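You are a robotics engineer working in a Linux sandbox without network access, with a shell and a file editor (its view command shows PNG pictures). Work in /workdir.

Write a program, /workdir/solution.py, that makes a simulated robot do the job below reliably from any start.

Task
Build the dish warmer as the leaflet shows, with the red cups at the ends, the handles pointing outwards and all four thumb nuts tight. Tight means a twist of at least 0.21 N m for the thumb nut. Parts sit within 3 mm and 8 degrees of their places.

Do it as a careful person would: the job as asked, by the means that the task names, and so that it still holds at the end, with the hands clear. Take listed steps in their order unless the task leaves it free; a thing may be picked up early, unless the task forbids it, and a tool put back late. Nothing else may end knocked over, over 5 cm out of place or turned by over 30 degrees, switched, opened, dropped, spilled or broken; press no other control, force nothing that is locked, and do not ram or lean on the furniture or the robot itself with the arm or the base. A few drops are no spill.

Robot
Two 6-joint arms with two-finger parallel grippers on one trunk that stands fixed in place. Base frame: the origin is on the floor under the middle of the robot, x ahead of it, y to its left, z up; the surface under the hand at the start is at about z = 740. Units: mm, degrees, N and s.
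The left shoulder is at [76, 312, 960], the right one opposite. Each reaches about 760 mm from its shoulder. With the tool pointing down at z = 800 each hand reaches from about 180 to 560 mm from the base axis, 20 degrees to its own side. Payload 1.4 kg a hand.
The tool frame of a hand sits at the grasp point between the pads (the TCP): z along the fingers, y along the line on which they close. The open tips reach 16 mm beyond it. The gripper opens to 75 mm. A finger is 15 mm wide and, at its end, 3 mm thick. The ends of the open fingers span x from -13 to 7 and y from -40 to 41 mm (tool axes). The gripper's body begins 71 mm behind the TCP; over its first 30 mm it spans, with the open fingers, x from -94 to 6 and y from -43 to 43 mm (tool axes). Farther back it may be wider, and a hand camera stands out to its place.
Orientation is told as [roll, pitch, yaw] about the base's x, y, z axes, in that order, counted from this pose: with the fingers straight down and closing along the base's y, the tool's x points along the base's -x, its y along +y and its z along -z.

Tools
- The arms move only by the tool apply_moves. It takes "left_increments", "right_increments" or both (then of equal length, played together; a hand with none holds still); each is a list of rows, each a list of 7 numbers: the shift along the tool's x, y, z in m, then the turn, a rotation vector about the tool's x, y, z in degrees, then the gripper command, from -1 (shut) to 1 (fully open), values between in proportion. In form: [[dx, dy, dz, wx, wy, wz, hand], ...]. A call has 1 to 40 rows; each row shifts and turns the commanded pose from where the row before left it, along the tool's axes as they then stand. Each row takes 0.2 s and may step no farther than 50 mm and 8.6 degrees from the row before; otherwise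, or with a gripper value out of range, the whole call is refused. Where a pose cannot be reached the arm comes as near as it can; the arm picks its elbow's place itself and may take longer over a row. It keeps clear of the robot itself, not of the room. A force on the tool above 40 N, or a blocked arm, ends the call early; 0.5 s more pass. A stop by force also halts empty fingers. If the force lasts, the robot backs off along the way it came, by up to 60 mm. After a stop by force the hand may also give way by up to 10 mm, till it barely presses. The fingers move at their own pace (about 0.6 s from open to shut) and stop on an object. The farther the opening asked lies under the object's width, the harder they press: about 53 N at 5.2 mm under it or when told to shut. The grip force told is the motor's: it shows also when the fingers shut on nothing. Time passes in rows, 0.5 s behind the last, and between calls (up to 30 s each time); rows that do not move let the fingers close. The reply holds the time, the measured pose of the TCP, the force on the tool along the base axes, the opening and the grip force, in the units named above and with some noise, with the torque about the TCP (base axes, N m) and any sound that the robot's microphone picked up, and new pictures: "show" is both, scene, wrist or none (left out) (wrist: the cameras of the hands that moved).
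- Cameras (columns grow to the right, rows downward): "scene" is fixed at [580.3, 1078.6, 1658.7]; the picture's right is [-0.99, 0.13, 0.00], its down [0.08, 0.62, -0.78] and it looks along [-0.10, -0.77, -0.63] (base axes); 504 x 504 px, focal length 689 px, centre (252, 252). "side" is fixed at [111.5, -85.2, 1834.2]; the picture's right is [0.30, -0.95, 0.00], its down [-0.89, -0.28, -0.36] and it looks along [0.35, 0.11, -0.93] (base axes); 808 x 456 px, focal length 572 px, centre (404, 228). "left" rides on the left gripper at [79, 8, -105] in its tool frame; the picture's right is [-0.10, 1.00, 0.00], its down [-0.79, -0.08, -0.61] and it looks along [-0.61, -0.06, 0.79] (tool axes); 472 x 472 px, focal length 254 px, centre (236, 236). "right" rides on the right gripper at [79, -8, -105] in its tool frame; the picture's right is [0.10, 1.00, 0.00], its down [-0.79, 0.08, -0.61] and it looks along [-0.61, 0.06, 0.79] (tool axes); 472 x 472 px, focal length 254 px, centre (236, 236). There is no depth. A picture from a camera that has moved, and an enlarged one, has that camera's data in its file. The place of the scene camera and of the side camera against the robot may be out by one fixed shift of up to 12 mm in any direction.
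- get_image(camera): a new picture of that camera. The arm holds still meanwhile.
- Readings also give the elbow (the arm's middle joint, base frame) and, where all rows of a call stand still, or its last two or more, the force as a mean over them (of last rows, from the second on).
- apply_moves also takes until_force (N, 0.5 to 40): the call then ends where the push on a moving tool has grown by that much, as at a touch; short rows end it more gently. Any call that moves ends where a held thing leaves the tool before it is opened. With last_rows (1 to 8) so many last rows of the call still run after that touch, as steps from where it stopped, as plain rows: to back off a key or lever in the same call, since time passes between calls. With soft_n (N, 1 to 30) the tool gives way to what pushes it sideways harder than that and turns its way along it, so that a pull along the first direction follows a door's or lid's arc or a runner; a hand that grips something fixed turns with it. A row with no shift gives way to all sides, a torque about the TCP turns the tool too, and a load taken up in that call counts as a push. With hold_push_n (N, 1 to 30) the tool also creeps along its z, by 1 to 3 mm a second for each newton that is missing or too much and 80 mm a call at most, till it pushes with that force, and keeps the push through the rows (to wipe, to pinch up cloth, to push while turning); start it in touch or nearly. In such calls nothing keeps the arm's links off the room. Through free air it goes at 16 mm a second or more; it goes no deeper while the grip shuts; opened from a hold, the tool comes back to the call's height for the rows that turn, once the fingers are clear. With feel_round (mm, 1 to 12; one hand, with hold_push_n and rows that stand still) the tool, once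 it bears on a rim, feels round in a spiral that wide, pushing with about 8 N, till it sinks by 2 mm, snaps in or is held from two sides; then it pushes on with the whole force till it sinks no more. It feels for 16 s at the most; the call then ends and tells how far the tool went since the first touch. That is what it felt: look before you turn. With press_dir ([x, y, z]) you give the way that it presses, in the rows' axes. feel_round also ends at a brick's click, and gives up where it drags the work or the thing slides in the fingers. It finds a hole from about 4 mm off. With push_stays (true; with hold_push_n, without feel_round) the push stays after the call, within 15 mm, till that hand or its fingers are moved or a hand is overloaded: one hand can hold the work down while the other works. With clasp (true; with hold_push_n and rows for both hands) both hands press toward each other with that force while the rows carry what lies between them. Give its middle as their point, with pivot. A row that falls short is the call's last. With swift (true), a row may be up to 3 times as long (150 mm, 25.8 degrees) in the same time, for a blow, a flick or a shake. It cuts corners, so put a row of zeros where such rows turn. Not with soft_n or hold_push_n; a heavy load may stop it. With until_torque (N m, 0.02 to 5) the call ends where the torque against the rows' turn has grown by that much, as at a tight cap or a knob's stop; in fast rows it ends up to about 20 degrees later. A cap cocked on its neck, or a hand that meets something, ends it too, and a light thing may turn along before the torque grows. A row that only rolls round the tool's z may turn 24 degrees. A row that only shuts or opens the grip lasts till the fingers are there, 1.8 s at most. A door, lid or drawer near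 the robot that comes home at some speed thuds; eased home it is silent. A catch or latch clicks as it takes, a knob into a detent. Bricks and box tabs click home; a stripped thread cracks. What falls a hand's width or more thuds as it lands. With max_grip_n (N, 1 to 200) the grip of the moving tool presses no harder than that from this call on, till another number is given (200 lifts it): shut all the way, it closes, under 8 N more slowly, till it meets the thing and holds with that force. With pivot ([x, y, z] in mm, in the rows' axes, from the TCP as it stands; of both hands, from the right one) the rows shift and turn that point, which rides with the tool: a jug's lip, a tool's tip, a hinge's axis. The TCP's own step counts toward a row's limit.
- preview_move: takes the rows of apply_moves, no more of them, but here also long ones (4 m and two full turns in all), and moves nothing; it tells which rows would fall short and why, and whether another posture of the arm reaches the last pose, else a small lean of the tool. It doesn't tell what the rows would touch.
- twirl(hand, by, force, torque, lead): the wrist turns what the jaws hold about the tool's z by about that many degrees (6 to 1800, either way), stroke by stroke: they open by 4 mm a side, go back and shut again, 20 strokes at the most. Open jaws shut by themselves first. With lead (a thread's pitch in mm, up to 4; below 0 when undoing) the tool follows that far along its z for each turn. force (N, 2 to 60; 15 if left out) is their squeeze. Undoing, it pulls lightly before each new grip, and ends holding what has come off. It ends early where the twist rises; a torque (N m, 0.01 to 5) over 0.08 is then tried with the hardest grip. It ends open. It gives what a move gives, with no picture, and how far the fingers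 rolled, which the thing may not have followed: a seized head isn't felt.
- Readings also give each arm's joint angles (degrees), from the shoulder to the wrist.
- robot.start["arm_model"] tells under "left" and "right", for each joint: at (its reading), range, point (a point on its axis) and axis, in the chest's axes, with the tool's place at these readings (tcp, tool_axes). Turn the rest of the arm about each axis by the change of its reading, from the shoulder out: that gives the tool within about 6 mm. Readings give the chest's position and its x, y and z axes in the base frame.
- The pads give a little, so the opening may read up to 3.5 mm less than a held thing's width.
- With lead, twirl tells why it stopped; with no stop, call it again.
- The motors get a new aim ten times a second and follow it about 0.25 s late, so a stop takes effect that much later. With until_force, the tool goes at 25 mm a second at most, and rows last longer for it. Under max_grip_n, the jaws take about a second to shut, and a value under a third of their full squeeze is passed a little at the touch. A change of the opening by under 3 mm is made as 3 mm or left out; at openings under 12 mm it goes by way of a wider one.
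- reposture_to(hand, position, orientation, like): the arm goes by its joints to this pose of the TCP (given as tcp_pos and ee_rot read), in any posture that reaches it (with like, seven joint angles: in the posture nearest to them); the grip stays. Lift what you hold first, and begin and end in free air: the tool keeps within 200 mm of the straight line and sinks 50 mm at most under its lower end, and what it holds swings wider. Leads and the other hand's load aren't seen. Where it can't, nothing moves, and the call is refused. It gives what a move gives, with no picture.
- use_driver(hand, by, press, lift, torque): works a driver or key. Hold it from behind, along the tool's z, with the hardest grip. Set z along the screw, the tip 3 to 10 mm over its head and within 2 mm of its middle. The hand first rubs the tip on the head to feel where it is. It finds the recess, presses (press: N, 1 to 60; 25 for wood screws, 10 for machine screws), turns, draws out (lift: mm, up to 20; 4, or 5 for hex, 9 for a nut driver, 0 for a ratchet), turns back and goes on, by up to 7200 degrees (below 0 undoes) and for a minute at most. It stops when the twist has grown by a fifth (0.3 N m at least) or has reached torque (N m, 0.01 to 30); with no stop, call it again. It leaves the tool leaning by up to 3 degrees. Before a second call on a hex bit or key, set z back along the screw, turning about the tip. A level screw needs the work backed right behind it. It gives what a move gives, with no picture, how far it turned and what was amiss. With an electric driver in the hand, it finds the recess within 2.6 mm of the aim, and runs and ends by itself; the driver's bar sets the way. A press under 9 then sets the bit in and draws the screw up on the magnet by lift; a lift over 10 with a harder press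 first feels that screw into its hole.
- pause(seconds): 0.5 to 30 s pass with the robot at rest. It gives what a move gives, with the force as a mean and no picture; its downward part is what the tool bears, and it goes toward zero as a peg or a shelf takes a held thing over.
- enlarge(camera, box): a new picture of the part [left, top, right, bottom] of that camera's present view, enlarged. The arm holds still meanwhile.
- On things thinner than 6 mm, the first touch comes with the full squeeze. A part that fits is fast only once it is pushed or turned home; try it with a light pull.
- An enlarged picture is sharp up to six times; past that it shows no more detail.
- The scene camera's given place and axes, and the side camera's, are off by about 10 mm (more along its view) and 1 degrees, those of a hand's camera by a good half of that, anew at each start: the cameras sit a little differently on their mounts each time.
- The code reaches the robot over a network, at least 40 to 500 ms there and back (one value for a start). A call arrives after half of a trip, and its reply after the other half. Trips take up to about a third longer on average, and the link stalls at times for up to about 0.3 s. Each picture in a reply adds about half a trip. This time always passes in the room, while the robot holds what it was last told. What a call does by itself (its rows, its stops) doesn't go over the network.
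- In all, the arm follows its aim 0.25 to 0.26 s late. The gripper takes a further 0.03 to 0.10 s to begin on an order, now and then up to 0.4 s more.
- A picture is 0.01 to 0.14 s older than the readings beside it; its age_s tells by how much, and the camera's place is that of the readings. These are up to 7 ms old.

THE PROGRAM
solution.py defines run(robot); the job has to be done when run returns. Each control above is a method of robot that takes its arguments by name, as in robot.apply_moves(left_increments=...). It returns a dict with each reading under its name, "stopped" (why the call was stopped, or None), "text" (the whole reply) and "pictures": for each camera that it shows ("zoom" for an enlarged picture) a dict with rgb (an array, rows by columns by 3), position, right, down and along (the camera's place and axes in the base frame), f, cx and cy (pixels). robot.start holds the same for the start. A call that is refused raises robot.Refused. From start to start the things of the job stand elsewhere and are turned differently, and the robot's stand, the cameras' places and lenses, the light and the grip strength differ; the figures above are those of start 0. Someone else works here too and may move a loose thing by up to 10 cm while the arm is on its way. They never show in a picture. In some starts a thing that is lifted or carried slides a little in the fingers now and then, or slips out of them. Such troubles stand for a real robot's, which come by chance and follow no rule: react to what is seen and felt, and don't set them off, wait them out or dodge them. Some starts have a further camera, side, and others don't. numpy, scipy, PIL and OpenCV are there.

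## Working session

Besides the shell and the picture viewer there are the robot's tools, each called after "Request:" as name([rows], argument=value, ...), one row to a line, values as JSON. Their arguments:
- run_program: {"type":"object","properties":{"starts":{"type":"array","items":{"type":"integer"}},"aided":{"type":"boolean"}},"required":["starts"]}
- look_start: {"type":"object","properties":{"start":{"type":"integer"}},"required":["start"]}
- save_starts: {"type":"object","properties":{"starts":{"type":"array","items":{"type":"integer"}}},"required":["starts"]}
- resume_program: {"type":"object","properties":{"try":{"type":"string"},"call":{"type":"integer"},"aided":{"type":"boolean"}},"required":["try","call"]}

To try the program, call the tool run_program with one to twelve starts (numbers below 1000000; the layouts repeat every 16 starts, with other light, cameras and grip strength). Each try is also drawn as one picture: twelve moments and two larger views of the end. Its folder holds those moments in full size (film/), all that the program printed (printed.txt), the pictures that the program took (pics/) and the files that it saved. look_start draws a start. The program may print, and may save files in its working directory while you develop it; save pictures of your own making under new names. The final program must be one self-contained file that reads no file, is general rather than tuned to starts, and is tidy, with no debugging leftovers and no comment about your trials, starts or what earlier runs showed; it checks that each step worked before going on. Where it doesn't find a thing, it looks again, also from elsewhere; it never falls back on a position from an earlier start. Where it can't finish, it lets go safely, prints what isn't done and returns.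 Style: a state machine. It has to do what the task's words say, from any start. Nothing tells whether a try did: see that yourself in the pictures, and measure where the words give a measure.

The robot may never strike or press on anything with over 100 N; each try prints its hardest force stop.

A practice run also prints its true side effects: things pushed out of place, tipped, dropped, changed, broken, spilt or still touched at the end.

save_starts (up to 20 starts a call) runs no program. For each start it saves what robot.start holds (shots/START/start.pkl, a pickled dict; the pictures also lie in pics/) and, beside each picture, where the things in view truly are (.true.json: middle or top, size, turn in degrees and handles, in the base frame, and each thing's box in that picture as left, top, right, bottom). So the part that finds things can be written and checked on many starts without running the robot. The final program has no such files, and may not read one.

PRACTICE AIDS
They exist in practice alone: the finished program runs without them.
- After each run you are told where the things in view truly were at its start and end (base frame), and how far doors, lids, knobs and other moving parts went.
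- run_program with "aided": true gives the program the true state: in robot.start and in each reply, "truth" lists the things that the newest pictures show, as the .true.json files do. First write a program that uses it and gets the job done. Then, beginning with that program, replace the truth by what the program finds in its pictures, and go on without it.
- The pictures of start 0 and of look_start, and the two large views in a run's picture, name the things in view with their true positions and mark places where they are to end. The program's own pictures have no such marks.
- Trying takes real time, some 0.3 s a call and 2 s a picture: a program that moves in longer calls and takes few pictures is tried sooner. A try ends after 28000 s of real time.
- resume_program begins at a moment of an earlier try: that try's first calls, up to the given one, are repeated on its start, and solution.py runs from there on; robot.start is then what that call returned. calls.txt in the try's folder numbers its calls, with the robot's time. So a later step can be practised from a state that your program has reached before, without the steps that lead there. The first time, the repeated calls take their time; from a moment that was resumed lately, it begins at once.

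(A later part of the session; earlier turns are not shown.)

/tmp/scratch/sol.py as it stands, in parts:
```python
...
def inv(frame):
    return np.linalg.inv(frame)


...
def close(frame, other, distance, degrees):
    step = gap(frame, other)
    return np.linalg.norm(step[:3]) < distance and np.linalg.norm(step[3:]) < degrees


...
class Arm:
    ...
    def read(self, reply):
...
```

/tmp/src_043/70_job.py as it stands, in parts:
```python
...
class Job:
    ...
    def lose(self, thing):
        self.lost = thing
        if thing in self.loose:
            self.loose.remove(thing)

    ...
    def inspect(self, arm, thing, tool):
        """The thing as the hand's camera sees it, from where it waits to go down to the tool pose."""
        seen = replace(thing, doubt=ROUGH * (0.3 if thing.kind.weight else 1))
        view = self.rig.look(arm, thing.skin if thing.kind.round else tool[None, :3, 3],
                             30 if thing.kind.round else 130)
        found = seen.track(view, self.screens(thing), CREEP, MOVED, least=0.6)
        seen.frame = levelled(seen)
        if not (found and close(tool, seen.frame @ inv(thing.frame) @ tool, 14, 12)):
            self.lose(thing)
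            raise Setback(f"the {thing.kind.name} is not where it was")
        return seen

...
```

```bash
cd /workdir; cat dev/src/60_plan.py; cat dev/src/33_kinds.py
```

```text
# ---------------------------------------------------------------- choosing grasps

SPARE = 14.0      # by how much the fingers open wider than the thing they go for
LOOSE = 8.0       # by how much they open to let it go
TOO_RISKY = 0.6


@dataclass
class Grasps:
    """Poses of the tool in the frame of a thing, with their sites, widths and risks of failing."""
    frames: np.ndarray
    sites: np.ndarray
    widths: np.ndarray
    risks: np.ndarray


@lru_cache(maxsize=None)
def grasps_of(kind):
    """The grasps at all of a kind's sites, from all round and at several depths."""
    rows = []
    signs, pitches = (1,) if kind.round else (1, -1), every(15 if kind is BASE else 7.5)
    for (index, site), sign, pitch in itertools.product(enumerate(kind.sites), signs, pitches):
        axis, start = sign * site.axis, X if site.axis[2] else -Z
        turn = rot(pitch * axis) @ np.c_[np.cross(axis, start), axis, start]
        tip = 7.0 if abs(turn[2, 2]) > 0.9 else 4.5
        depths = [d for d in (-2, -0.5, 1, 3, 5, 8, 14, 22) if site.height / 2 - 25 < d < site.height - 4]
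        for depth in depths[-5:] if site.height else [None]:
            point, risk = site.point, 0.0
            if depth is not None:
                point = point - np.sign(turn[2, 2]) * (site.height / 2 - depth) * Z
                risk = np.exp(-(depth + tip) / 2.5)
            off_centre = 0 if kind.weight else np.linalg.norm(point) / 1500
            rows.append((pose(point - (16 - tip) * turn[:, 2], turn), index, site.width, risk + off_centre))
    return Grasps(*map(np.array, zip(*rows)))


def backed_off(tools):
    """Where the hand waits and looks before it goes down to these poses."""
    return shifted(tools, 22 * Z + 45 * unit(Z - tools[..., :3, 2]))


def stage_risk(arm, tools, openings, solids, scale):
    """The risk of running out of reach or of touching something; scale is the likely error."""
    joints = arm.joints_for(tools)
    room = arm.room(joints)
    strain = np.maximum(joints[:, 1] - 76, 0) + np.maximum(STRETCHED + 7 - joints[:, 2], 0)
    risk = np.where(room > 0, 0.1 * np.exp(-np.maximum(room, 0) / 4) + 0.03 * strain, np.inf)
    able = np.isfinite(risk)
    if able.any():
        clear = hand_clearance(tools[able], openings[able], solids, 4 * scale)
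        risk[able] += np.where(clear > 0, 0.3 * (np.exp(-np.maximum(clear, 0) / scale) - np.exp(-4)), np.inf)
    return risk


def risks_of(arm, tools, openings, solids, rises, wanted=True):
    """The risk of coming down to each tool pose from these heights, or from backed off."""
    lean = angle(tools[..., :3, 2], -Z)
    risk = np.where(wanted & (lean < 56), 0.04 * (lean / 45) ** 2, np.inf)
    for mishap in arm.mishaps:
        near = np.linalg.norm(tools[..., :3, 3] - mishap[:3, 3], axis=-1) < 30
        risk += 0.2 * near * np.exp(2 * (np.sum(tools[..., :3, :3] * mishap[:3, :3], (-1, -2)) - 3))
    openings = np.broadcast_to(np.minimum(openings, 75), risk.shape)
    for rise in rises:
        live = np.isfinite(risk)
        if live.any():
            raised = backed_off(tools[live]) if rise is None else shifted(tools[live], rise * Z)
            risk[live] += stage_risk(arm, raised, openings[live], solids, 1.5 if rise == 0 else 2.5)
    return risk


def screened(eyes, targets, solids):
    """How far the solids get in the way of the sight from each eye to its target, from 0 to 1."""
    share = np.linspace(0.15, 0.8, 7)
    line = eyes[:, None] + share[:, None] * (targets - eyes)[:, None]
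    return np.minimum(-clearance(line, 24 * share, solids, 0).min(-1) / 9, 1)


def sight_risk(arm, tools, solids):
    """The risk that the hand's camera misses the held thing or what lies under it."""
    cameras = tools @ arm.mount
    foot = tools[:, :3, 3] * [1, 1, 0] + (TABLE + PLATE) * Z
    aside = angle(foot - cameras[:, :3, 3], cameras[:, :3, 2])
    return (0.1 * screened(cameras[:, :3, 3], place(tools, 12 * Z), solids)
            + 0.15 * np.clip((aside - 34) / 10, 0, 1))


def blind_risk(arm, tools, kind, marks):
    """The risk that the camera sees too few of the marks, or a tall part from too steeply above."""
    view, local = View(arm.picture, arm.mount), place(inv(tools), marks).reshape(-1, 3)
    seen = view.inside(view.project(local), 10) & ~hidden(local, view.eye, hand_screens(kind.sites[0].width))
    steepness = np.clip((20 - angle(tools[:, :3, :3] @ (view.eye - 12 * Z), Z)) / 8, 0, 1)
    return (2.5 * np.maximum(0.3 - seen.reshape(len(tools), -1).mean(1), 0)
            + steepness * (np.ptp(kind.shape.skin[:, 2]) / 110) ** 2)


def best_of_alike(risk, tools):
    """For each grasp its least risk over the like poses of the thing, and the tool's pose for it."""
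    return risk.min(0), tools[risk.argmin(0), np.arange(risk.shape[1])]


def pick_risks(arm, thing, solids, wanted=True):
    """For each grasp, the risk of taking the thing with it and the tool's pose."""
    grasps = grasps_of(thing.kind)
    tools = thing.kind.alike(thing.frame)[:, None] @ grasps.frames
    around = solids if thing.kind.round else np.concatenate([solids, thing.solids])
    risk = risks_of(arm, tools, grasps.widths + SPARE, around, (0, 9, 24, None), wanted)
    risk = np.maximum(risk, risks_of(arm, tools, grasps.widths, solids, (0,), np.isfinite(risk)))
    live = np.isfinite(risk)
    if live.any():
        eyes = place(backed_off(tools[live]), arm.mount[:3, 3])
        risk[live] += 0.15 * screened(eyes, thing.frame[:3, 3], solids)
    return best_of_alike(risk + grasps.risks, tools)


def put_risks(arm, kind, frame, entry, solids, wanted=True, marks=None):
    """For each grasp, the risk of putting a thing into this pose with it and the tool's pose."""
    grasps = grasps_of(kind)
    tools = kind.alike(frame)[:, None] @ grasps.frames
    rises = sorted({0, 9, max(9, entry / 2), entry + 25})
    risk = risks_of(arm, tools, grasps.widths + LOOSE, solids, rises, wanted)
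    live = np.isfinite(risk)
    if live.any():
        hovering = shifted(tools[live], entry * Z)
        risk[live] += sight_risk(arm, hovering, solids)
        if marks is not None:
            risk[live] += blind_risk(arm, hovering, kind, marks)
    return best_of_alike(risk, tools)


def seat_risks(arm, seat, base, solids):
    frame = shifted(base.frame @ seat.frame, seat.drop * Z)
    edges = base.kind.shape.edges
    rim = edges[edges[:, 12] > 0, :3][::4]
    marks = place(base.frame, rim[np.linalg.norm((rim - seat.frame[:3, 3])[:, :2], axis=1) < 130])
    return put_risks(arm, seat.kind, frame, seat.entry - seat.drop, solids, marks=marks)


@dataclass
class Plan:
    """One hand takes a thing and puts it in its seat, or down where it is better to take."""
    risk: float
    arm: Arm
    thing: Thing
    width: float
    pick: np.ndarray
    put: np.ndarray
    rest: np.ndarray = None    # where the thing is set down, if it does not go to its seat


def join(arm, thing, picks, puts, more, rest=None):
    risk = picks[0] + puts[0]
    k = risk.argmin()
    return Plan(risk[k] + more, arm, thing, grasps_of(thing.kind).widths[k], picks[1][k], puts[1][k], rest)


def free_spots(kind, solids, near):
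    """Some places on the bare table to set a thing down, the handiest first."""
    spots = np.array([(x, y, TABLE) for x in range(255, 481, 15) for y in range(-390, 391, 15)], float)
    size = np.hypot(*np.ptp(kind.shape.skin, axis=0)[:2]) / 2 if kind is HANDLE else 28
    room = clearance(spots + 4 * Z, size, solids, 60, -np.inf)
    cost = np.where(room > 12, np.linalg.norm(spots - near, axis=1) - 3 * room - spots[:, 0], np.inf)
    chosen = []
    while np.isfinite(cost.min()) and len(chosen) < 5:
        chosen.append(spots[cost.argmin()])
        cost[np.linalg.norm(spots - chosen[-1], axis=1) < 70] = np.inf
    return chosen


def stagings(kind, solids, near):
    """Poses in which a thing may be set down on the table."""
    spots = free_spots(kind, solids, near)
    for tilt, spot in itertools.product(kind.stands, spots):
        for turn in [0] if kind.round and not tilt else every(45):
            yield kind.on_table(shifted(spin(turn) @ spin(tilt, X), spot))


def plan_part(arms, things, seat, base, solids_without, detour):
    """The safest way to get one of the things into the seat, or its first step if it takes up to three."""
    solids = solids_without(things[0] if len(things) == 1 else None)
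    puts = {arm: seat_risks(arm, seat, base, solids) for arm in arms}
    picks = {(arm, thing): pick_risks(arm, thing, solids_without(thing))
             for arm in arms for thing in things}
    best = min((join(arm, thing, pick, puts[arm], max(0, 0.7 - thing.merit))
                for (arm, thing), pick in picks.items()), key=lambda plan: plan.risk)
    if best.risk < 0.2 + detour:
        return best
    onward = {arm: puts[arm][0] for arm in arms}    # the risk that is left for each grasp
    for good_enough in (0.45, 0.9):
        ahead = dict(onward)
        for frame in stagings(seat.kind, solids, place(base.frame, seat.frame[:3, 3] * [1, 1, 0])):
            staged = Thing(seat.kind, seat.kind.righted(frame))
            later = detour + min(
                (pick_risks(arm, staged, solids, np.isfinite(ahead[arm]))[0] + ahead[arm]).min()
                for arm in arms) / 2
            for arm in arms if later < best.risk else ():
                down = put_risks(arm, seat.kind, frame, 0, solids)
                onward[arm] = np.minimum(onward[arm], down[0] + later)
                best = min([best] + [join(arm, thing, picks[arm, thing], down, later, frame)
                                     for thing in things], key=lambda plan: plan.risk)
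            if best.risk < good_enough:
                return best
        if best.risk < 0.9:
            break
    return best


def plan_aside(arms, thing, solids, taken):
    """The safest way to set a thing down clear of the solids that are to take its place."""
    picks = {arm: pick_risks(arm, thing, solids) for arm in arms}
    solids = np.concatenate([solids, taken])
    plans = [join(arm, thing, picks[arm], put_risks(arm, thing.kind, frame, 0, solids), 0.002 * k, frame)
             for k, frame in enumerate(stagings(thing.kind, solids, thing.frame[:3, 3])) for arm in arms]
    return min(plans, key=lambda plan: plan.risk)


def plan_down(arm, solids):
    """The safest way to set down what the hand holds, as it holds it."""
    kind, grasp = arm.load.kind, inv(arm.load.frame) @ arm.tool
    frames = np.concatenate([kind.alike(frame) for frame in stagings(kind, solids, arm.tool[:3, 3])])
    risk = risks_of(arm, frames @ grasp, arm.opening + LOOSE, solids, (3, 25))
    best = (risk + angle(frames[:, :3, 2], Z) / 1000).argmin()
    return Plan(risk[best], arm, arm.load, arm.opening, arm.tool, frames[best] @ grasp, frames[best])


def arc_over(arm, nut, press=0.0):
    """Postures a degree apart in which the hand holds a nut from above, in the way that it tightens."""
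    joints = arm.joints_for(pose(nut + (13.5 - press) * Z, rot(np.outer(every(1), Z)) @ DOWN))
    joints = joints[np.argsort(joints[:, 5])]
    return max(np.split(joints, np.flatnonzero(arm.room(joints) <= 0)), key=len)[1:]


def underside(thing):
    """Points all over the bottom of the box round a thing, in its frame."""
    low, high = thing.kind.shape.skin.min(0), thing.kind.shape.skin.max(0)
    return np.array([(x, y, low[2]) for x in np.linspace(low[0], high[0], 23)
                     for y in np.linspace(low[1], high[1], 9)])


def between(start, end, count):
    return nudged(start, np.outer(np.linspace(0, 1, count), gap(start, end)))


def plan_hold(arms, thing, route, solids):
    """The least risk with which one hand or both take a thing along a route, and their grasps."""
    grasps, risks = grasps_of(thing.kind), []
    for arm in arms:
        risk = risks_of(arm, thing.frame @ grasps.frames, grasps.widths + SPARE,
                        np.concatenate([solids, thing.solids]), (0, 9, 24, None)) + grasps.risks
        later = risks_of(arm, route[:, None] @ grasps.frames, grasps.widths + LOOSE, solids, (0,),
                         np.isfinite(risk))
        last = risks_of(arm, route[-1] @ grasps.frames, grasps.widths + LOOSE, solids, (45,),
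                        np.isfinite(risk))
        risks.append(risk + later.max(0) + last / 2)
    if len(arms) == 1:
        return risks[0].min(), {arms[0]: grasps.frames[risks[0].argmin()]}
    best = np.inf, None
    for sites in itertools.permutations(range(len(thing.kind.sites)), 2):
        a, b = (thing.kind.sites[k].point[:2] for k in sites)
        if np.linalg.norm(a - b) > 200:
            lopsided = abs(a[0] * b[1] - a[1] * b[0]) / np.linalg.norm(a - b) * thing.kind.weight / 1000
            chosen = [np.where(grasps.sites == k, risk, np.inf) for k, risk in zip(sites, risks)]
            risk = sum(r.min() for r in chosen) + 3 * lopsided
            if risk < best[0]:
                frames = [grasps.frames[r.argmin()] for r in chosen]
                if hands_apart(route @ frames[0], route @ frames[1]):
                    best = risk, dict(zip(arms, frames))
    return best


def hands_apart(left, right):
    """Whether the hands keep clear of each other and the arms stay uncrossed."""
    balls = hand_balls()[:24]
    ours, theirs = place(left, balls[:, :3]), place(right, balls[:, :3])
    apart = np.linalg.norm(ours[:, None] - theirs[:, :, None], axis=-1)
    return (apart - balls[:, 3] - balls[:, 3:4]).min() > 30 and (left - right)[:, 1, 3].min() > 0


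def plan_shift(arms, thing, goals, solids):
    """A route to one of the goals, or part of the way there; two hands carry the thing, one drags it."""
    points, best = underside(thing), (np.inf, None, None)

    def room(frames):
        return clearance(place(frames, points), 0, solids, 40, -np.inf).min(-1)

    goals, costs = map(np.array, zip(*goals))
    costs = costs + 0.5 * np.exp(-room(shifted(goals, 4 * Z)) / 10)
    sides = np.sign(np.array([gap(thing.frame, goal)[5] for goal in goals]))
    for share in (1, 0.6, 0.35):
        for goal in [goals[np.where(sides == side, costs, np.inf).argmin()] for side in set(sides)]:
            goal = nudged(thing.frame, share * gap(thing.frame, goal))
            for height in (8, 40, 75) if len(arms) > 1 else (3,):
                route = shifted(between(thing.frame, goal, 9), height * Z)
                needed = min(8, room(route[:1])[0] - 1)
                if room(shifted(route, -4 * Z)).min() > needed - 4 and room(shifted(goal[None], 4 * Z)) > 4:
                    route = np.concatenate([route, goal[None]])
                    risk, holds = plan_hold(arms, thing, route, solids)
                    best = min(best, (risk + height / 400, holds, route), key=lambda plan: plan[0])
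                    break
        if best[0] < 2 * TOO_RISKY:
            break
    return best


# ---------------------------------------------------------------- kinds of things and their seats

@dataclass
class Site:
    """Two opposite faces that the fingers can hold: their middle, normal, distance and height."""
    point: np.ndarray
    axis: np.ndarray
    width: float
    height: float


@dataclass(eq=False)
class Kind:
    """A kind of thing: how it looks, how it lies and where it can be held."""
    name: str
    shape: Shape
    colour: str
    count: int
    rests: list                  # how it may rest: a tilt about its x, and headings worth trying
    lean: float                  # how far it may lean beyond that
    sites: tuple = ()
    round: bool = False
    mirror: np.ndarray = None    # an axis about which half a turn changes nothing
    weight: float = 0.0
    stands: tuple = (0,)         # the tilts at which it may be set down

    def on_table(self, frame):
        return shifted(frame, (TABLE - place(frame, self.shape.skin)[:, 2].min()) * Z)

    def righted(self, frame):
        """The pose into which it rocks back if it is set down leaning."""
        if angle(frame[:3, 2], Z) < 45:
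            frame = pose(frame[:3, 3], rot(swing(frame[:3, 2], Z)) @ frame[:3, :3])
        return self.on_table(frame)

    def resting(self):
        """Its resting poses over the origin of the table."""
        for tilt, headings in self.rests:
            yield from spin(np.array(headings, float)) @ self.on_table(spin(tilt, X))

    def alike(self, frame):
        """The poses in which it looks as in this one."""
        frames = frame[None]
        if self.round:
            frames = frame @ spin(np.degrees(np.arctan2(frame[2, 1], frame[2, 0])) + every(15))
        if self.mirror is not None:
            frames = np.concatenate([frames, frames @ spin(180, self.mirror)])
        return frames

    def nearest(self, goal, frame):
        """Of the poses in which it looks as in the goal, the one least turned from the frame."""
        goals = [goal] if self.mirror is None else [goal, goal @ spin(180, self.mirror)]
        if self.round:
            goals = [pose(g[:3, 3], rot(swing(frame[:3, 2], g[:3, 2])) @ frame[:3, :3]) for g in goals]
        return min(goals, key=lambda g: np.linalg.norm(gap(frame, g)[3:]))


def every(step, end=360):
    return np.arange(0.0, end, step)


UPRIGHT = (0, [0])
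BASE = Kind("base", base_shape(), "green", 1, [(0, every(6))], 0.5, weight=22.0, sites=[
    Site(rod + 86 * Z, axis, 8, 0) for rod in RODS for axis in disc(1, 0, 18)[:9]])
RED_CUP, BLUE_CUP = (
    Kind(colour + " cup", round_shape(23.5, 20, (20.6, 0)), colour, 2,
         [UPRIGHT, (15, every(72)), (90, every(20))], 8, [Site(ORIGIN, Y, 47, 20)],
         round=True, stands=(0, 35))
    for colour in ("red", "blue"))
LIGHT = Kind("tea light", round_shape(19, 16), "white", 4, [UPRIGHT, (20, every(72))], 8,
             [Site(ORIGIN, Y, 38, 16)], round=True)
SNUFFER = Kind("snuffer", snuffer_shape(), "brass", 1, [UPRIGHT, (90, every(24))], 8,
               [Site(-6 * Z, Y, 24, 12)], round=True, stands=(0, 20, 90))
PILLAR = Kind("pillar", round_shape(10, 55, (4.5, 4.5)), "white", 4, [UPRIGHT, (90, every(15, 180))],
              5, [Site(ORIGIN, Y, 20, 55), Site(ORIGIN, Z, 55, 0)], round=True, mirror=Y, stands=(0, 90))
GRID = Kind("grid", grid_shape(), "black", 1, [(0, every(4, 180))], 1, mirror=Z, weight=2.0, sites=[
    Site(np.array([x, y, 0]), X, 22, 12) for x in (-145, 145) for y in (-37.5, 0, 37.5)])
HANDLE = Kind("handle", handle_shape(), "brown", 2, [(0, every(9))], 4, [
    Site(ORIGIN, X, 22, 10), Site(np.array([44.2, 0, 3]), X, 15.5, 16),
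    Site(np.array([24, 32, 0]), Y, 10, 10), Site(np.array([24, -32, 0]), Y, 10, 10)])
NUT = Kind("thumb nut", nut_shape(), "brass", 4, [UPRIGHT, (40, every(45))], 8,
           [Site(2.5 * Z, Y, 27.6, 9)], round=True)
BOARDS = [Kind("board", board_shape(length, pegs), "pale", 1, [(0, every(4, 33) - 16)], 0.5)
          for length, pegs in ((280, [(69, y, 0) for y in (-105, -35, 35, 105)]), (240, [(11, -96, 0)]))]
PARTS = [RED_CUP, BLUE_CUP, LIGHT, SNUFFER, PILLAR, GRID, HANDLE, NUT]


@dataclass(eq=False)
class Seat:
    """The place of a part on the base."""
    kind: Kind
    frame: np.ndarray
    entry: float         # how far over its seat the part first meets what takes it
    drop: float = 1.0    # how far over its seat it may be let go
    lean: float = 6.0    # how far it may lean till the nuts press it down
    thread: float = 0.0  # how far it has to be screwed down

    @property
    def ledges(self):
        """The heights over its seat at which the part may catch on its way down."""
        shoulder = self.entry - (ROD_TOP - SHOULDER)
        return [self.entry, shoulder] if shoulder > 5 else [self.entry]

    def holds(self, thing, base):
        step = gap(self.kind.nearest(base.frame @ self.frame, thing.frame), thing.frame)
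        return (np.linalg.norm(step[:2]) < 3 + self.thread / 5 and np.linalg.norm(step[3:]) < self.lean
                and -3 < step[2] < 3 + 1.25 * self.thread + self.lean / 12)


def seats():
    """All the seats, in the order of the leaflet."""
    pillar_top = PLATE + 55
    grid_top, handle_top = pillar_top + 12, pillar_top + 22
    cups = zip((RED_CUP, BLUE_CUP, BLUE_CUP, RED_CUP), RINGS)
    return (
        [Seat(kind, pose(ring + (PLATE + 10) * Z), 4, 0) for kind, ring in cups]
        + [Seat(LIGHT, pose(ring + (PLATE + 20) * Z), 8, 1) for ring in RINGS]
        + [Seat(SNUFFER, pose(PEG + (PLATE + 12) * Z), 14, 2)]
        + [Seat(PILLAR, pose(rod + (PLATE + 27.5) * Z), ROD_TOP - PLATE, 2) for rod in RODS]
        + [Seat(GRID, pose((pillar_top + 6) * Z), ROD_TOP - pillar_top)]
        + [Seat(HANDLE, spin(turn) @ pose((145, 0, grid_top + 5)), ROD_TOP - grid_top, 2, lean=13)
           for turn in (0, 180)]
        + [Seat(NUT, pose(rod + (handle_top + 7) * Z), ROD_TOP - handle_top, 8, thread=8)
           for rod in RODS])
```

```bash
cd /workdir; ls runs | tail -8; ls runs/043* | head -30; for d in runs/043*/*/; do echo $d; grep -nE "SETBACK|CRASH" $d/log.txt; done 2>/dev/null | head -80
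```

```text
043_start150
043_start151
043_start153
043_start154
043_start155
043_start157
043_start158
043_start159
runs/043_start145:
calls.txt
film
film.png
log.txt
moves.pkl
pics
printed.txt
shots.pkl
solution.py
state0047.pkl
state0085.pkl
state0101.pkl
state0121.pkl
state0130.pkl
state0140.pkl
state0148.pkl
state0160.pkl
state0168.pkl
state0178.pkl
state0186.pkl
state0198.pkl
state0206.pkl
state0216.pkl
state0224.pkl
state0236.pkl
state0244.pkl
state0256.pkl
state0264.pkl
state0276.pkl
runs/043_start145/film/
runs/043_start145/pics/
runs/043_start146/film/
runs/043_start146/pics/
runs/043_start147/film/
runs/043_start147/pics/
runs/043_start149/film/
runs/043_start149/pics/
runs/043_start150/film/
runs/043_start150/pics/
runs/043_start151/film/
runs/043_start151/pics/
runs/043_start153/film/
runs/043_start153/pics/
runs/043_start154/film/
runs/043_start154/pics/
runs/043_start155/film/
runs/043_start155/pics/
runs/043_start157/film/
runs/043_start157/pics/
runs/043_start158/film/
runs/043_start158/pics/
runs/043_start159/film/
runs/043_start159/pics/
```

```bash
cd /workdir; for d in runs/043_*; do echo $d; grep -nE "SETBACK|CRASH" $d/log.txt; done; sed -n 1345,1420p runs/043_start145/log.txt | cut -c1-170
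```

```text
runs/043_start145
1396:SETBACK the thumb nut does not go into its seat
runs/043_start146
424:SETBACK the snuffer has slipped out of the hand
runs/043_start147
366:SETBACK the tea light is not where it was
964:SETBACK the thumb nut does not go into its seat
runs/043_start149
runs/043_start150
1057:SETBACK the thumb nut is not where it was
runs/043_start151
301:SETBACK the tea light does not sit right
906:SETBACK the grid does not go into its seat
runs/043_start153
runs/043_start154
runs/043_start155
106:SETBACK the red cup is not where it was
240:SETBACK the fingers have missed the red cup
785:SETBACK the grid has slipped out of the hand
runs/043_start157
508:SETBACK the pillar does not sit right
runs/043_start158
runs/043_start159
    track base sup 0.74 seen 0.08 ev 152 [-0.07  0.28 -1.04 -0.01  0.02 -0.04] #361
    offset [ 1.32 -0.41 10.82] tilt 0.42
    stuck 13.60 [ 1.34 -0.38 11.37] trim [0. 0. 0.]
    right 36 touch miss [ 0.28 -2.49  9.44 -0.72 -0.53 -0.05] lead [-0.25 -0.43  1.1  -2.71  0.08 -1.12] F [1.9, 4.7, 4.0] w 26.90
    track thumb nut sup 0.84 seen 0.89 ev 69 [-0.05 -0.01 -0.31 -0.64 -0.03  0.  ] #362
    in hand [ 0.25  0.03 15.23] [ 0.49 -0.   -0.87]
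    track base sup 0.72 seen 0.08 ev 147 [ 1.05 -0.02  0.15  0.2  -0.24  0.03] #363
    offset [ 1.6  -0.07 11.33] tilt 1.15
    stuck 13.60 [ 1.61 -0.06 11.52] trim [-0.94  0.26  0.  ]
    right 37 touch miss [ 0.06 -3.25 11.35 -1.01 -0.55  0.16] lead [-0.31 -0.18  1.07 -3.11 -0.13 -1.  ] F [0.0, 6.8, 5.1] w 26.90
    track thumb nut sup 0.86 seen 0.88 ev 69 [ 0.04 -0.07 -0.23 -0.02 -0.18  0.01] #364
    in hand [ 0.26  0.04 15.3 ] [ 0.49 -0.   -0.87]
    track base sup 0.72 seen 0.08 ev 148 [ 1.32 -0.22 -0.26  0.1  -0.23 -0.17] #365
    offset [ 1.45  0.06 11.36] tilt 1.17
    stuck 13.60 [ 1.46  0.07 11.53] trim [-2.07  0.3   0.  ]
    right 46 touch miss [-0.28 -3.59 13.55 -1.6  -0.37  0.4 ] lead [-0.43 -0.21  1.42 -4.   -0.31 -0.92] F [-0.4, 6.8, 6.1] w 26.90
    track thumb nut sup 0.82 seen 0.88 ev 67 [ 0.   -0.02 -0.49 -0.08  0.31 -0.01] #366
    in hand [ 0.23  0.01 15.4 ] [ 0.49 -0.01 -0.87]
    track base sup 0.72 seen 0.08 ev 144 [ 0.42  0.25  0.4   0.16 -0.1  -0.08] #367
    offset [ 1.23  0.06 11.3 ] tilt 1.75
    stuck 13.60 [ 1.24  0.07 11.51] trim [-3.09  0.25  0.  ]
    right 54 touch miss [-0.47 -4.67  9.79 -1.21 -0.54  0.02] lead [-0.27 -0.34  0.77 -2.89 -0.19 -1.13] F [0.4, 6.8, 4.4] w 26.90
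    track thumb nut sup 0.86 seen 0.88 ev 70 [ 0.09 -0.19  0.03 -0.44 -0.27  0.  ] #368
    in hand [ 0.32  0.02 15.46] [ 0.49 -0.   -0.87]
    track base sup 0.72 seen 0.08 ev 144 [ 0.11 -0.11 -0.2  -0.04 -0.16 -0.02] #369
    offset [ 1.33  0.09 11.56] tilt 1.26
    stuck 13.60 [ 1.33  0.1  11.59] trim [-3.95  0.2   0.  ]
    right 39 touch miss [-0.38 -5.32 15.67 -1.64 -0.85  0.55] lead [-0.47  0.46  0.82 -3.86 -0.75 -0.92] F [-0.3, 6.1, 5.8] w 26.90
    track thumb nut sup 0.86 seen 0.89 ev 70 [ 0.02 -0.09 -0.13 -0.22  0.24 -0.01] #370
    in hand [ 0.35  0.02 15.51] [ 0.49 -0.01 -0.87]
    track base sup 0.73 seen 0.08 ev 132 [ 0.28  0.12  0.56  0.1  -0.14 -0.21] #371
    offset [ 1.28  0.52 11.37] tilt 1.83
    stuck 13.60 [ 1.28  0.53 11.53] trim [-4.88  0.14  0.  ]
    right 56 touch miss [ 0.09 -5.39 17.12 -2.   -1.38  0.55] lead [-0.63  0.42  0.94 -4.14 -1.31 -1.26] F [-1.3, 6.7, 6.7] w 26.50
    track thumb nut sup 0.85 seen 0.86 ev 68 [ 0.13 -0.21 -0.2  -0.43 -0.17 -0.  ] #372
    in hand [ 0.44  0.01 15.62] [ 0.49 -0.01 -0.87]
    track base sup 0.76 seen 0.08 ev 129 [ 0.25 -0.05  0.06  0.03  0.03 -0.16] #373
    offset [ 1.33  0.59 10.97] tilt 2.38
    stuck 13.60 [ 1.34  0.61 11.41] trim [-5.   -0.24  0.  ]
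    right 63 touch miss [ 0.99 -5.72 11.43 -1.62 -0.95  0.11] lead [-0.18 -0.3   0.83 -3.11 -0.78 -1.08] F [-0.1, 5.8, 4.0] w 26.50
    track thumb nut sup 0.85 seen 0.86 ev 68 [ 0.05 -0.11 -0.1   0.12  0.14 -0.  ] #374
    in hand [ 0.51  0.02 15.68] [ 0.5  -0.01 -0.87]
    track base sup 0.75 seen 0.08 ev 129 [ 0.37 -0.15  0.08 -0.02 -0.06 -0.06] #375
    offset [ 1.39  0.58 11.13] tilt 1.76
    stuck 13.60 [ 1.39  0.6  11.46] trim [-5.   -0.66  0.  ]
    right 57 touch miss [ 1.1  -5.46 17.29 -1.78 -1.63  0.61] lead [-0.51  0.62  0.76 -3.77 -1.46 -1.1 ] F [-0.7, 6.1, 6.5] w 26.50
    track thumb nut sup 0.84 seen 0.88 ev 68 [ 0.13 -0.18 -0.04 -0.16 -0.09  0.  ] #376
    in hand [ 0.61  0.01 15.76] [ 0.5  -0.01 -0.87]
    track base sup 0.75 seen 0.08 ev 128 [ 0.3   0.06  0.2   0.04  0.02 -0.04] #377
    offset [ 1.32  0.55 11.09] tilt 2.33
    stuck 13.60 [ 1.33  0.56 11.45] trim [-5.   -1.08  0.  ]
SETBACK the thumb nut does not go into its seat
== RECOVER call 888 t 1843.50 cpu 120.82
    right 6 touch miss [ 0.72 -2.65 -1.68  0.87 -0.07 -0.27] lead [ 0.78 -0.48 -2.24  1.96 -0.58  1.2 ] F [0.9, -1.1, -3.7] w 26.50
== CHOOSE call 891 t 1848.40 cpu 120.84
== SET_DOWN call 891 t 1848.40 cpu 120.86
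    right 29 free miss [ 0.67 -1.9  -3.64 -0.53  0.    0.27] lead [-0.21  0.57 -0.78 -0.39 -1.44  0.95] F [-4.2, 1.8, 2.2] w 26.50
    track thumb nut sup 0.88 seen 0.88 ev 72 [-0.14  0.1   0.17  0.07  0.45 -0.01] #378
    right 6 touch miss [-0.22  1.83  4.92  0.8   0.23  0.12] lead [-0.07  1.54 -0.78 -2.05 -0.25 -0.52] F [-6.8, 2.4, 6.5] w 26.50
    right 4 free miss [ 2.42 -0.74  1.09 -0.18 -0.65 -0.06] lead [ 0.01 -1.42 -0.98  1.    0.06 -0.04] F [-0.5, 0.5, -4.4] w 36.40
== CHOOSE call 897 t 1862.60 cpu 120.99
  plan thumb nut right 0.04 direct [ 345. -283.  747.] lean 0/0 put [ 295. -145.  859.]
== PICK call 897 t 1862.60 cpu 121.43
    right 12 free miss [-0.6  -0.37 -0.39  0.02  0.23 -0.23] lead [ 0.35  0.89 -1.06 -0.91  0.9  -0.92] F [-6.2, 0.0, 0.5] w 41.50
    track thumb nut sup 0.85 seen 1.00 ev 88 [ 1.41 -1.05 -0.31  0.22  0.94 -0.  ] #379
    right 5 free miss [-0.59 -0.77 -0.61  0.12  0.23 -0.03] lead [-0.04  0.91  0.76 -0.87  0.12 -0.63] F [0.1, 0.1, 3.5] w 41.50
    right 2 touch miss [-0.16 -0.27 -0.79 -0.2  -0.16 -0.03] lead [ 0.19  1.11  0.46 -0.39  0.66  0.72] F [0.0, -1.5, 3.4] w 41.50
    gripped [26.5] 27.60
    right 6 free miss [-1.07 -0.13  0.62  0.19 -0.31  0.  ] lead [ 0.1  -0.88 -1.67  1.05  0.17  0.1 ] F [-0.4, -0.5, -3.1] w 26.50
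    track thumb nut sup 0.76 seen 0.81 ev 73 [-0.61 -0.29 -0.8  -0.43  0.47 -0.  ] #380
    in hand [ 0.01  0.01 12.5 ] [-0.01  0.   -1.  ]
== FIT call 905 t 1875.60 cpu 121.71
    right 7 free miss [ 0.91 -1.24 -2.41  0.14  0.55 -0.06] lead [ 0.71  0.31 -1.    0.82 -0.5   1.22] F [-4.1, -2.7, -1.9] w 26.50
    track thumb nut sup 0.80 seen 0.82 ev 77 [ 0.04  0.03 -0.24  0.15  0.14  0.  ] #381
    in hand [ 0.03  0.03 12.56] [-0.01  0.   -1.  ]
    track base sup 0.74 seen 0.47 ev 299 [-2.63  1.4  -2.02 -0.02 -0.04  0.21] #382
```

```bash
cd /workdir; sed -n 915,990p runs/043_start147/log.txt | cut -c1-170
```

```text
    stuck 13.60 [-6.94  2.33 14.29] trim [0. 0. 0.]
    right 37 touch miss [ 2.81  7.7  14.51  1.91 -1.26  0.29] lead [-0.42 -0.87  1.49 -0.2  -0.72 -0.8 ] F [3.8, 5.1, 1.0] w 26.50
    track thumb nut sup 0.89 seen 0.83 ev 98 [ 0.22  0.34 -0.14  0.15  0.06 -0.  ] #257
    in hand [ 5.31  0.   15.3 ] [-0.6   0.01 -0.8 ]
    track base sup 0.71 seen 0.19 ev 298 [-0.03 -0.49  0.84  0.26 -0.06 -0.1 ] #258
    offset [-4.48  1.13 15.06] tilt 2.07
    stuck 13.60 [-6.64  2.26 14.29] trim [ 4.86 -1.63  0.  ]
    right 37 touch miss [ 4.14  8.37 15.21  2.22 -1.65  0.28] lead [-0.38 -0.77  1.26  0.41 -0.81 -0.71] F [3.6, 5.2, 1.6] w 26.50
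    track thumb nut sup 0.89 seen 0.83 ev 98 [ 0.24  0.39 -0.12  0.09  0.13  0.  ] #259
    in hand [ 5.26  0.   15.34] [-0.6   0.01 -0.8 ]
    track base sup 0.71 seen 0.19 ev 295 [-0.35 -0.03  0.25  0.01  0.04 -0.  ] #260
    offset [-4.38  1.48 14.95] tilt 2.71
    stuck 13.60 [-6.38  2.52 14.27] trim [ 5.   -3.21  0.  ]
    right 47 touch miss [ 5.89  8.49 16.83  2.24 -1.7   0.18] lead [-0.24 -0.85  1.78  0.02 -0.81 -0.66] F [2.1, 4.9, 1.3] w 26.50
    track thumb nut sup 0.90 seen 0.83 ev 99 [ 0.27  0.46 -0.21  0.21 -0.02  0.  ] #261
    in hand [ 5.24  0.01 15.4 ] [-0.6   0.01 -0.8 ]
    track base sup 0.71 seen 0.19 ev 293 [-0.32  0.22 -0.19  0.04  0.01  0.01] #262
    offset [-4.4   1.56 14.81] tilt 2.85
    stuck 13.60 [-6.2   2.49 14.2 ] trim [ 5.   -4.97  0.  ]
    right 55 touch miss [ 5.59  8.22 13.07  2.1  -1.45  0.1 ] lead [-0.23 -1.24  1.67  0.26 -0.76 -0.78] F [3.8, 8.0, 1.2] w 26.50
    track thumb nut sup 0.91 seen 0.83 ev 100 [ 0.21  0.34 -0.1   0.06  0.   -0.  ] #263
    in hand [ 5.2   0.   15.43] [-0.6   0.01 -0.8 ]
    track base sup 0.72 seen 0.19 ev 304 [-0.28  0.39  0.16  0.02  0.03  0.01] #264
    offset [-3.93  1.08 14.8 ] tilt 2.53
    stuck 13.60 [-5.71  2.   14.18] trim [ 5. -5.  0.]
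    right 39 touch miss [ 6.02  9.12 18.7   2.44 -1.8   0.08] lead [-0.27 -0.69  1.83  0.01 -0.87 -0.79] F [3.5, 5.6, 1.6] w 26.50
    track thumb nut sup 0.90 seen 0.83 ev 98 [ 0.21  0.42 -0.19  0.08 -0.07  0.  ] #265
    in hand [ 5.19  0.03 15.49] [-0.6   0.01 -0.8 ]
    track base sup 0.71 seen 0.18 ev 291 [-0.26  0.21 -0.18 -0.02 -0.02  0.04] #266
    offset [-5.    1.73 14.81] tilt 3.05
    stuck 13.60 [-6.79  2.66 14.21] trim [ 5. -5.  0.]
    right 58 touch miss [ 8.26 11.72 20.65  3.27 -2.39 -0.04] lead [-0.25 -0.61  1.64  1.15 -0.93 -0.88] F [4.8, 7.0, 3.7] w 26.50
    track thumb nut sup 0.90 seen 0.83 ev 99 [ 0.2   0.35 -0.08  0.18  0.1   0.01] #267
    in hand [ 5.14  0.03 15.51] [-0.6   0.01 -0.8 ]
    track base sup 0.70 seen 0.18 ev 268 [-0.23 -0.2  -0.11  0.06 -0.03 -0.03] #268
    offset [-8.52  3.86 14.7 ] tilt 4.01
    stuck 13.60 [-8.52  3.86 14.7 ] trim [ 5. -5.  0.]
    right 65 touch miss [ 6.23  9.76 14.92  2.58 -1.9  -0.11] lead [-0.33 -1.01  1.41  0.95 -1.03 -0.98] F [5.7, 7.9, 3.0] w 26.50
    track thumb nut sup 0.88 seen 0.83 ev 97 [ 0.18  0.32 -0.1  -0.05  0.26  0.01] #269
    in hand [ 5.1   0.03 15.53] [-0.61  0.01 -0.8 ]
    track base sup 0.72 seen 0.19 ev 296 [ 0.08  0.36 -0.03  0.04  0.02  0.05] #270
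    offset [-5.67  1.6  14.85] tilt 3.05
    stuck 13.60 [-7.53  2.58 14.23] trim [ 5. -5.  0.]
    right 56 touch miss [ 7.08 11.68 20.58  2.97 -2.3   0.23] lead [-0.36 -0.65  1.85  0.69 -0.92 -0.68] F [4.8, 8.1, 2.7] w 26.50
    track thumb nut sup 0.88 seen 0.83 ev 96 [ 0.23  0.36 -0.13  0.23  0.12  0.02] #271
    in hand [ 5.08  0.03 15.57] [-0.61  0.01 -0.8 ]
    track base sup 0.71 seen 0.18 ev 280 [-0.41  0.23 -0.26  0.01  0.06 -0.02] #272
    offset [-7.88  2.75 14.86] tilt 3.80
    stuck 13.60 [-7.88  2.75 14.86] trim [ 5. -5.  0.]
SETBACK the thumb nut does not go into its seat
== RECOVER call 567 t 1062.90 cpu 103.24
    right 6 touch miss [ 0.18  1.08 -6.91 -0.61  0.35 -0.07] lead [-0.11 -2.69 -0.68  0.64 -0.17 -0.08] F [0.7, -0.1, -3.5] w 26.50
== CHOOSE call 570 t 1067.40 cpu 103.25
== SET_DOWN call 570 t 1067.40 cpu 103.27
    right 10 free miss [-1.89 -2.03 -4.04 -0.55  0.12 -0.2 ] lead [-0.29  1.06  0.06 -0.32 -1.38 -0.84] F [-1.8, -0.7, 1.7] w 26.50
    track thumb nut sup 0.91 seen 0.83 ev 100 [-0.14 -0.56  0.17 -0.1   0.07  0.01] #273
    right 6 touch miss [-0.71  0.28  2.19 -0.13  0.28 -0.21] lead [-0.09  1.49  0.86 -1.37 -0.99  0.49] F [1.2, -0.1, 3.6] w 26.50
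    right 4 free miss [-0.34  0.59  0.47  0.14 -0.28  0.02] lead [-0.08 -1.55 -1.55  1.25 -0.02 -0.07] F [-1.5, 1.1, -4.0] w 36.40
== CHOOSE call 576 t 1077.10 cpu 103.39
  plan thumb nut left 0.11 direct [479. -45. 747.] lean 30/30 put [382. 138. 860.]
== PICK call 576 t 1077.10 cpu 104.37
    right 13 free miss [-0.44 -2.47  3.06 -0.29 -0.28 -0.32] lead [ 0.22 -0.83  1.31  0.35  0.75  0.94] F [5.2, -2.0, 2.1] w 36.40
    left 15 free miss [-4.85 -4.26  1.19 -0.21  0.37 -0.47] lead [-0.32  1.46 -1.23 -0.96 -0.55  1.06] F [-8.7, 5.7, 0.8] w 41.40
    track thumb nut sup 0.67 seen 1.00 ev 81 [ 1.53 -0.95  0.49 -0.31 -0.71  0.  ] #274
    left 5 free miss [-0.33  0.48  3.14  0.1  -0.25  0.12] lead [ 0.18  1.86  0.29 -0.81  0.59 -0.73] F [1.6, -0.1, 2.9] w 41.40
    left 3 touch miss [-0.37 -0.41  3.36 -0.07 -0.03 -0.03] lead [-0.04  1.7  -0.22 -1.1  -0.84  0.03] F [-3.7, 1.9, 3.1] w 41.40
    left 1 touch miss [-0.1  -0.07  3.11 -0.    0.09  0.02] lead [ 0.01  1.56  0.01 -1.33  0.04  0.04] F [-3.5, 2.5, 2.8] w 41.40
    gripped [26.3] 27.60
    left 6 free miss [-2.14 -0.09 -2.72  0.23  0.52 -0.13] lead [-0.35 -2.25 -1.02  0.39 -0.75  0.82] F [-1.2, -0.3, -5.0] w 26.30
    track thumb nut sup 0.89 seen 0.83 ev 98 [ 1.43 -1.44 -0.2  -0.19  0.12  0.02] #275
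    in hand [ 2.99  0.01 17.04] [-0.5   0.01 -0.86]
== FIT call 586 t 1096.10 cpu 104.78
    left 15 free miss [-0.05 -0.64 -0.17 -0.26  0.1  -0.05] lead [-0.2   0.98  0.69  0.8   1.15 -0.84] F [0.6, -0.6, 1.3] w 26.30
    track thumb nut sup 0.88 seen 0.83 ev 97 [ 0.78  0.49 -0.48  0.07 -0.21 -0.01] #276
    in hand [ 2.92 -0.02 17.16] [-0.5   0.01 -0.86]
    track base sup 0.68 seen 0.19 ev 291 [ 0.69  1.59 -2.06 -0.55 -0.29  0.09] #277
```

```bash
cd /workdir; python3 - <<'E'
p='dev/src/70_job.py'
s=open(p).read()
old='''        if not (found and close(tool, seen.frame @ inv(thing.frame) @ tool, 14, 12)):
            self.lose(thing)
'''
new='''        if not (found and close(tool, seen.frame @ inv(thing.frame) @ tool, 14, 8)):
            if found and thing.kind.round:
                thing.frame = seen.frame
            self.lose(thing)
'''
assert s.count(old)==1
open(p,'w').write(s.replace(old,new))
E
cat dev/resume.txt; dev/build.sh 4; sed -n 95,135p runs/043_start155/log.txt | cut -c1-160; sed -n 225,245p runs/043_start155/log.txt | cut -c1-160; sed -n '/^class Thing/,/^def /p' dev/src/35_find.py
```

```text
/workdir/runs/041_start139/state0156.pkl
2515 solution.py
    left 2 touch miss [-0.48  1.67  3.21  0.7   0.51  0.17] lead [ 0.3  -1.22 -0.13 -2.72 -0.68  0.97] F [0.5, -0.3, -3.9] w 7.60
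    right 2 touch miss [ 3.53  4.02  4.21  0.87 -0.27  0.42] lead [ 0.03 -1.21  0.   -1.    5.96  1.21] F [2.3, 2.4, -2.5] w 7.60
    left 5 free miss [ 1.09  0.89  0.84 -0.12 -0.3  -0.  ] lead [-0.03 -0.81 -1.22  0.89 -0.04  0.58] F [-0.6, -0.6, -3.3] w 17.60
    right 5 free miss [ 0.98  0.23  0.76  0.13 -0.26  0.07] lead [-0.2  -1.31 -1.09  0.9  -0.04 -0.68] F [-1.0, 1.1, -2.6] w 17.60
    track base sup 0.79 seen 0.96 ev 514 [ 1.98  3.89 -1.14  0.26  0.01  1.04] #18
== CHOOSE call 86 t 174.50 cpu 44.19
  plan red cup left 0.01 direct [398. 186. 750.] lean 0/0 put [362.  64. 778.]
== PICK call 86 t 174.50 cpu 44.65
    right 18 free miss [ 4.26 -0.46  3.96 -0.5  -0.78  0.38] lead [-0.67 -1.    0.87  0.6  -0.93  0.76] F [4.1, -2.2, 2.1] w 17.60
    left 12 free miss [ 2.3  -2.34 -1.85 -0.09  0.19 -0.21] lead [-0.47  0.19 -0.2   0.54 -0.74 -0.78] F [-6.1, -0.2, -0.3] w 60.80
    track red cup sup 0.16 seen 0.81 ev 24 [45.42 25.93  3.7   1.26  2.01  0.02] #19
SETBACK the red cup is not where it was
== RECOVER call 90 t 185.00 cpu 45.00
    left 7 touch miss [ 2.08  0.44  1.13 -0.07 -0.34 -0.31] lead [-0.12 -1.56 -0.67  0.73 -0.    0.37] F [-0.4, -0.8, -2.8] w 68.80
== CHOOSE call 95 t 192.60 cpu 45.02
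== SEARCH call 95 t 192.60 cpu 45.02
    left 7 free miss [-0.65  0.25 -1.27  0.62  0.04 -0.07] lead [-0.41 -0.31  0.43 -0.46 -1.41  0.88] F [2.8, 1.1, 1.9] w 0.00
  likely [(np.float64(0.18), array([398., 186., 750.])), (np.float64(0.39), array([362.,  64., 764.])), (np.float64(0.39), array([362.,  64., 768.]))]
  searched red cup [(np.float64(0.71), array([313., 217., 748.]), 1)]
    left 23 free miss [-1.7  -1.52 -2.66 -0.37  0.12 -0.1 ] lead [-0.05  1.04 -1.32  1.25  1.18  0.91] F [-2.2, 7.0, -0.3] w 0.00
  likely [(np.float64(0.13), array([398., 186., 750.])), (np.float64(0.39), array([362.,  64., 764.])), (np.float64(0.28), array([362.,  64., 768.]))]
  searched red cup [(np.float64(0.77), array([312., 218., 749.]), 1)]
== CHOOSE call 99 t 202.90 cpu 47.50
  plan red cup left 0.02 direct [312. 218. 750.] lean 7/8 put [363.  64. 778.]
== PICK call 99 t 202.90 cpu 47.93
    left 14 free miss [-1.88 -1.88 -0.2   0.07  0.15 -0.04] lead [-0.66  1.11 -1.29 -0.79 -0.84 -0.42] F [-4.6, 0.8, 0.0] w 60.60
    track red cup sup 0.92 seen 1.00 ev 150 [-1.34 -0.63 -1.87 -0.13 -0.4  -0.  ] #22
    left 5 free miss [-2.28 -1.35 -0.85  0.17  0.44 -0.24] lead [-0.17  0.86  0.69 -0.98  0.   -0.64] F [0.9, 0.6, 2.5] w 60.60
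    left 2 touch miss [-2.11 -0.42 -1.06  0.14  0.33 -0.34] lead [-0.51  0.94  0.54 -0.78 -0.03  0.73] F [0.5, 0.0, 3.1] w 60.60
    left 1 touch miss [ 1.59 -1.66  2.24 -0.15 -0.52 -0.15] lead [-0.46 -1.17 -1.05  0.7  -0.01  0.08] F [0.2, 0.2, -3.6] w 60.60
    left 1 touch miss [-1.75 -0.68 -0.68  0.04  0.04 -0.34] lead [-0.53  1.19  0.34 -0.52 -0.03  0.75] F [0.1, -1.1, 1.5] w 60.60
    gripped [45.6] 47
    left 6 free miss [ 2.55 -0.72 -0.89 -0.31 -0.66 -0.3 ] lead [-0.23 -1.44 -1.17  1.45  0.06  0.5 ] F [-0.8, -0.1, -3.7] w 45.60
    track red cup sup 0.87 seen 0.87 ev 134 [-0.32 -0.31 -0.34 -0.17 -0.26 -0.  ] #23
    in hand [-2.28 -0.14 12.7 ] [ 0.14  0.   -0.99]
== FIT call 109 t 221.90 cpu 48.19
    left 12 free miss [ 3.13 -0.16 -2.33 -0.08  0.01  0.37] lead [ 0.53  0.46 -0.23  0.64 -0.79 -0.73] F [-5.5, 5.8, -0.1] w 45.60
    track red cup sup 0.89 seen 0.87 ev 136 [ 0.03 -0.02 -0.17  0.22 -0.24 -0.02] #24
    in hand [-2.28 -0.15 12.75] [ 0.14  0.   -0.99]
    track base sup 0.80 seen 0.73 ev 488 [-3.73 -0.43 -1.37  0.04  0.18 -0.22] #25
    offset [ 0.75  7.98 28.99] tilt 0.70
    left 4 free miss [-0.57  0.6  -0.53 -0.14 -0.14 -0.  ] lead [-0.01 -1.53 -1.84  1.32 -0.02  0.01] F [-0.1, -0.1, -4.3] w 55.80
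== CHECK call 158 t 309.80 cpu 53.59
    track base sup 0.66 seen 0.29 ev 231 [ 2.2   0.92  1.41  0.08 -0.05  0.21] #54
    track blue cup sup 0.86 seen 0.90 ev 143 [ 0.14 -0.4  -1.1  -0.2  -0.77 -0.  ] #55
  checked blue cup True [ 0.12 -0.36 -1.06 -0.19 -0.75 -0.  ]
== CHOOSE call 159 t 309.80 cpu 53.94
== CHOOSE call 159 t 309.80 cpu 53.94
  plan red cup left 0.10 direct [373. 309. 754.] lean 14/23 put [ 363. -113.  778.]
== PICK call 159 t 309.80 cpu 54.21
    left 11 free miss [-0.48 -0.75 -2.1  -0.05  0.6   0.17] lead [-0.35  0.39  0.99  0.51 -0.85  1.08] F [0.0, -0.1, 1.3] w 60.80
    track red cup sup 0.79 seen 1.00 ev 147 [ 3.44 -2.88 -6.19 -6.87 -9.71  0.14] #56
    left 5 free miss [ 3.59 -1.25  0.93  0.18 -0.58  0.27] lead [-0.61  1.07  0.88 -0.16 -1.11 -0.15] F [0.4, -0.2, 2.4] w 60.80
    left 2 touch miss [ 4.43 -1.03  0.94  0.07 -0.8  -0.49] lead [-0.49  0.98  1.04 -0.33 -0.83  0.55] F [1.0, -2.2, 4.9] w 60.80
    left 2 touch miss [ 3.93 -0.83  2.    0.15 -0.74 -0.19] lead [-0.5  -1.27  0.95  1.02 -0.1  -0.73] F [5.4, -1.3, -2.4] w 60.80
    gripped [18.4] 47
SETBACK the fingers have missed the red cup
== RECOVER call 166 t 322.90 cpu 54.34
    left 7 touch miss [ 2.31 -1.04 -0.08  0.17 -0.34 -0.27] lead [-0.55 -1.37 -0.94  1.08 -1.    0.82] F [0.3, -1.2, -3.7] w 26.40
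== CHOOSE call 171 t 329.80 cpu 54.36
== SEARCH call 171 t 329.80 cpu 54.36
    left 32 free miss [ 0.23 -0.58 -1.68  0.09  0.37 -0.37] lead [-0.56 -1.07  0.68  0.96 -1.23 -0.68] F [2.6, 4.4, -0.5] w 0.00
class Thing:
    """One thing: its pose, the covariance of that pose, and how well the pictures bear it out."""
    kind: Kind
    frame: np.ndarray
    doubt: np.ndarray = None
    merit: float = 0.0

    @property
    def solids(self):
        return self.kind.shape.solids_at(self.frame)

    @property
    def skin(self):
        return place(self.frame, self.kind.shape.skin)

    @property
    def toppled(self):
        """Whether it lies on its side, as it only does after a mishap."""
        return angle(self.frame[:3, 2], Z) > 60 and 90 not in self.kind.stands

    def move(self, motion):
        turn = np.kron(np.eye(2), motion[:3, :3])
        self.frame, self.doubt = motion @ self.frame, turn @ self.doubt @ turn.T

    def fitted(self, view, screens, searches, more=0.0):
        doubt = self.doubt + about(view.eye, self.frame, SLACK) + more
        return best_fit(view, self.kind.shape, self.frame, doubt, screens, searches)

    def sighted(self, view, screens, searches):
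        """Fits the thing in a view; the support is cut down where the colour is wrong."""
        fitted = self.fitted(view, screens, searches)
        points, normals = lit_patches(self.kind.shape, fitted.frame)
        points = points[(np.sum(normals * unit(view.eye - points), 1) > 0.2)
                        & view.inside(view.project(points))]
        points = points[::len(points) // 60 + 1]
        points = points[~hidden(points, view.eye, np.concatenate([view.screens, screens]))]
        if self.kind.weight:
            points = points[~hidden(points, view.eye, self.kind.shape.solids_at(fitted.frame), 1.3)]
        if len(points) > 5:
            share = sample(view.coloured(self.kind.colour), view.project(points)[None]).mean() / 255
            fitted.support *= min(1, 0.5 + share)
        return fitted

    def update(self, frame, blur):
        gain = self.doubt @ np.linalg.inv(self.doubt + blur)
        self.frame = nudged(self.frame, gain @ gap(self.frame, frame))
        self.doubt = self.doubt - gain @ self.doubt

    def weigh(self, views, screens=NOTHING):
        """Refines the pose in all the views that show it, and notes how well they bear it out."""
        sums = np.array([0.2, 0.5])
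        for view in views:
            if view.inside(view.project(self.skin)).any():
                fitted = self.sighted(view, screens, searches=1)
                if fitted.seen > 0.3:
                    sums += fitted.seen ** 2 * np.array([fitted.support, 1])
                    if fitted.support > 0.5:
                        self.update(fitted.frame, blur_of(fitted, view.eye, SLACK))
        self.merit = sums[0] / sums[1] - 0.06 * self.toppled

    def track(self, view, screens, drift, jump, least=0.48):
        """Follows the thing into a new view; it has drifted a little, or else it has jumped."""
        self.doubt = self.doubt + drift
        fitted = self.fitted(view, screens, 2)
        for more in (jump * spread(1, 1, 0, 0), jump):
            if fitted.support < 0.78:
                wider = self.fitted(view, screens, 3, more)
                if wider.merit > fitted.merit + 0.03 and wider.evidence > fitted.evidence:
                    fitted = wider
        log('    track', self.kind.name, 'sup %.2f seen %.2f ev %.0f' % (fitted.support, fitted.seen, fitted.evidence), gap(self.frame, fitted.frame), shot(view, self.kind, fitted.frame, screens))  #dev
        if fitted.support < least or fitted.evidence < 15:
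            return False
        step, blur = gap(self.frame, fitted.frame), blur_of(fitted, view.eye, EXACT)
        if step @ np.linalg.solve(self.doubt + blur, step) > 20:
            self.doubt = self.doubt + jump
        self.update(fitted.frame, blur)
        self.merit = fitted.support
        return True

    def overlaps(self, other):
        """Whether the two would have to go through one another."""
        if np.linalg.norm(gap(self.frame, other.frame)[:3]) > 250:
            return False
        if (self.kind in BOARDS) != (other.kind in BOARDS):
            return False
        return any((clearance(place(a.frame, a.kind.shape.core), 0, b.solids, 0, -np.inf) < -2.5).any()
                   for a, b in ((self, other), (other, self)))


def solids_of(things):
```

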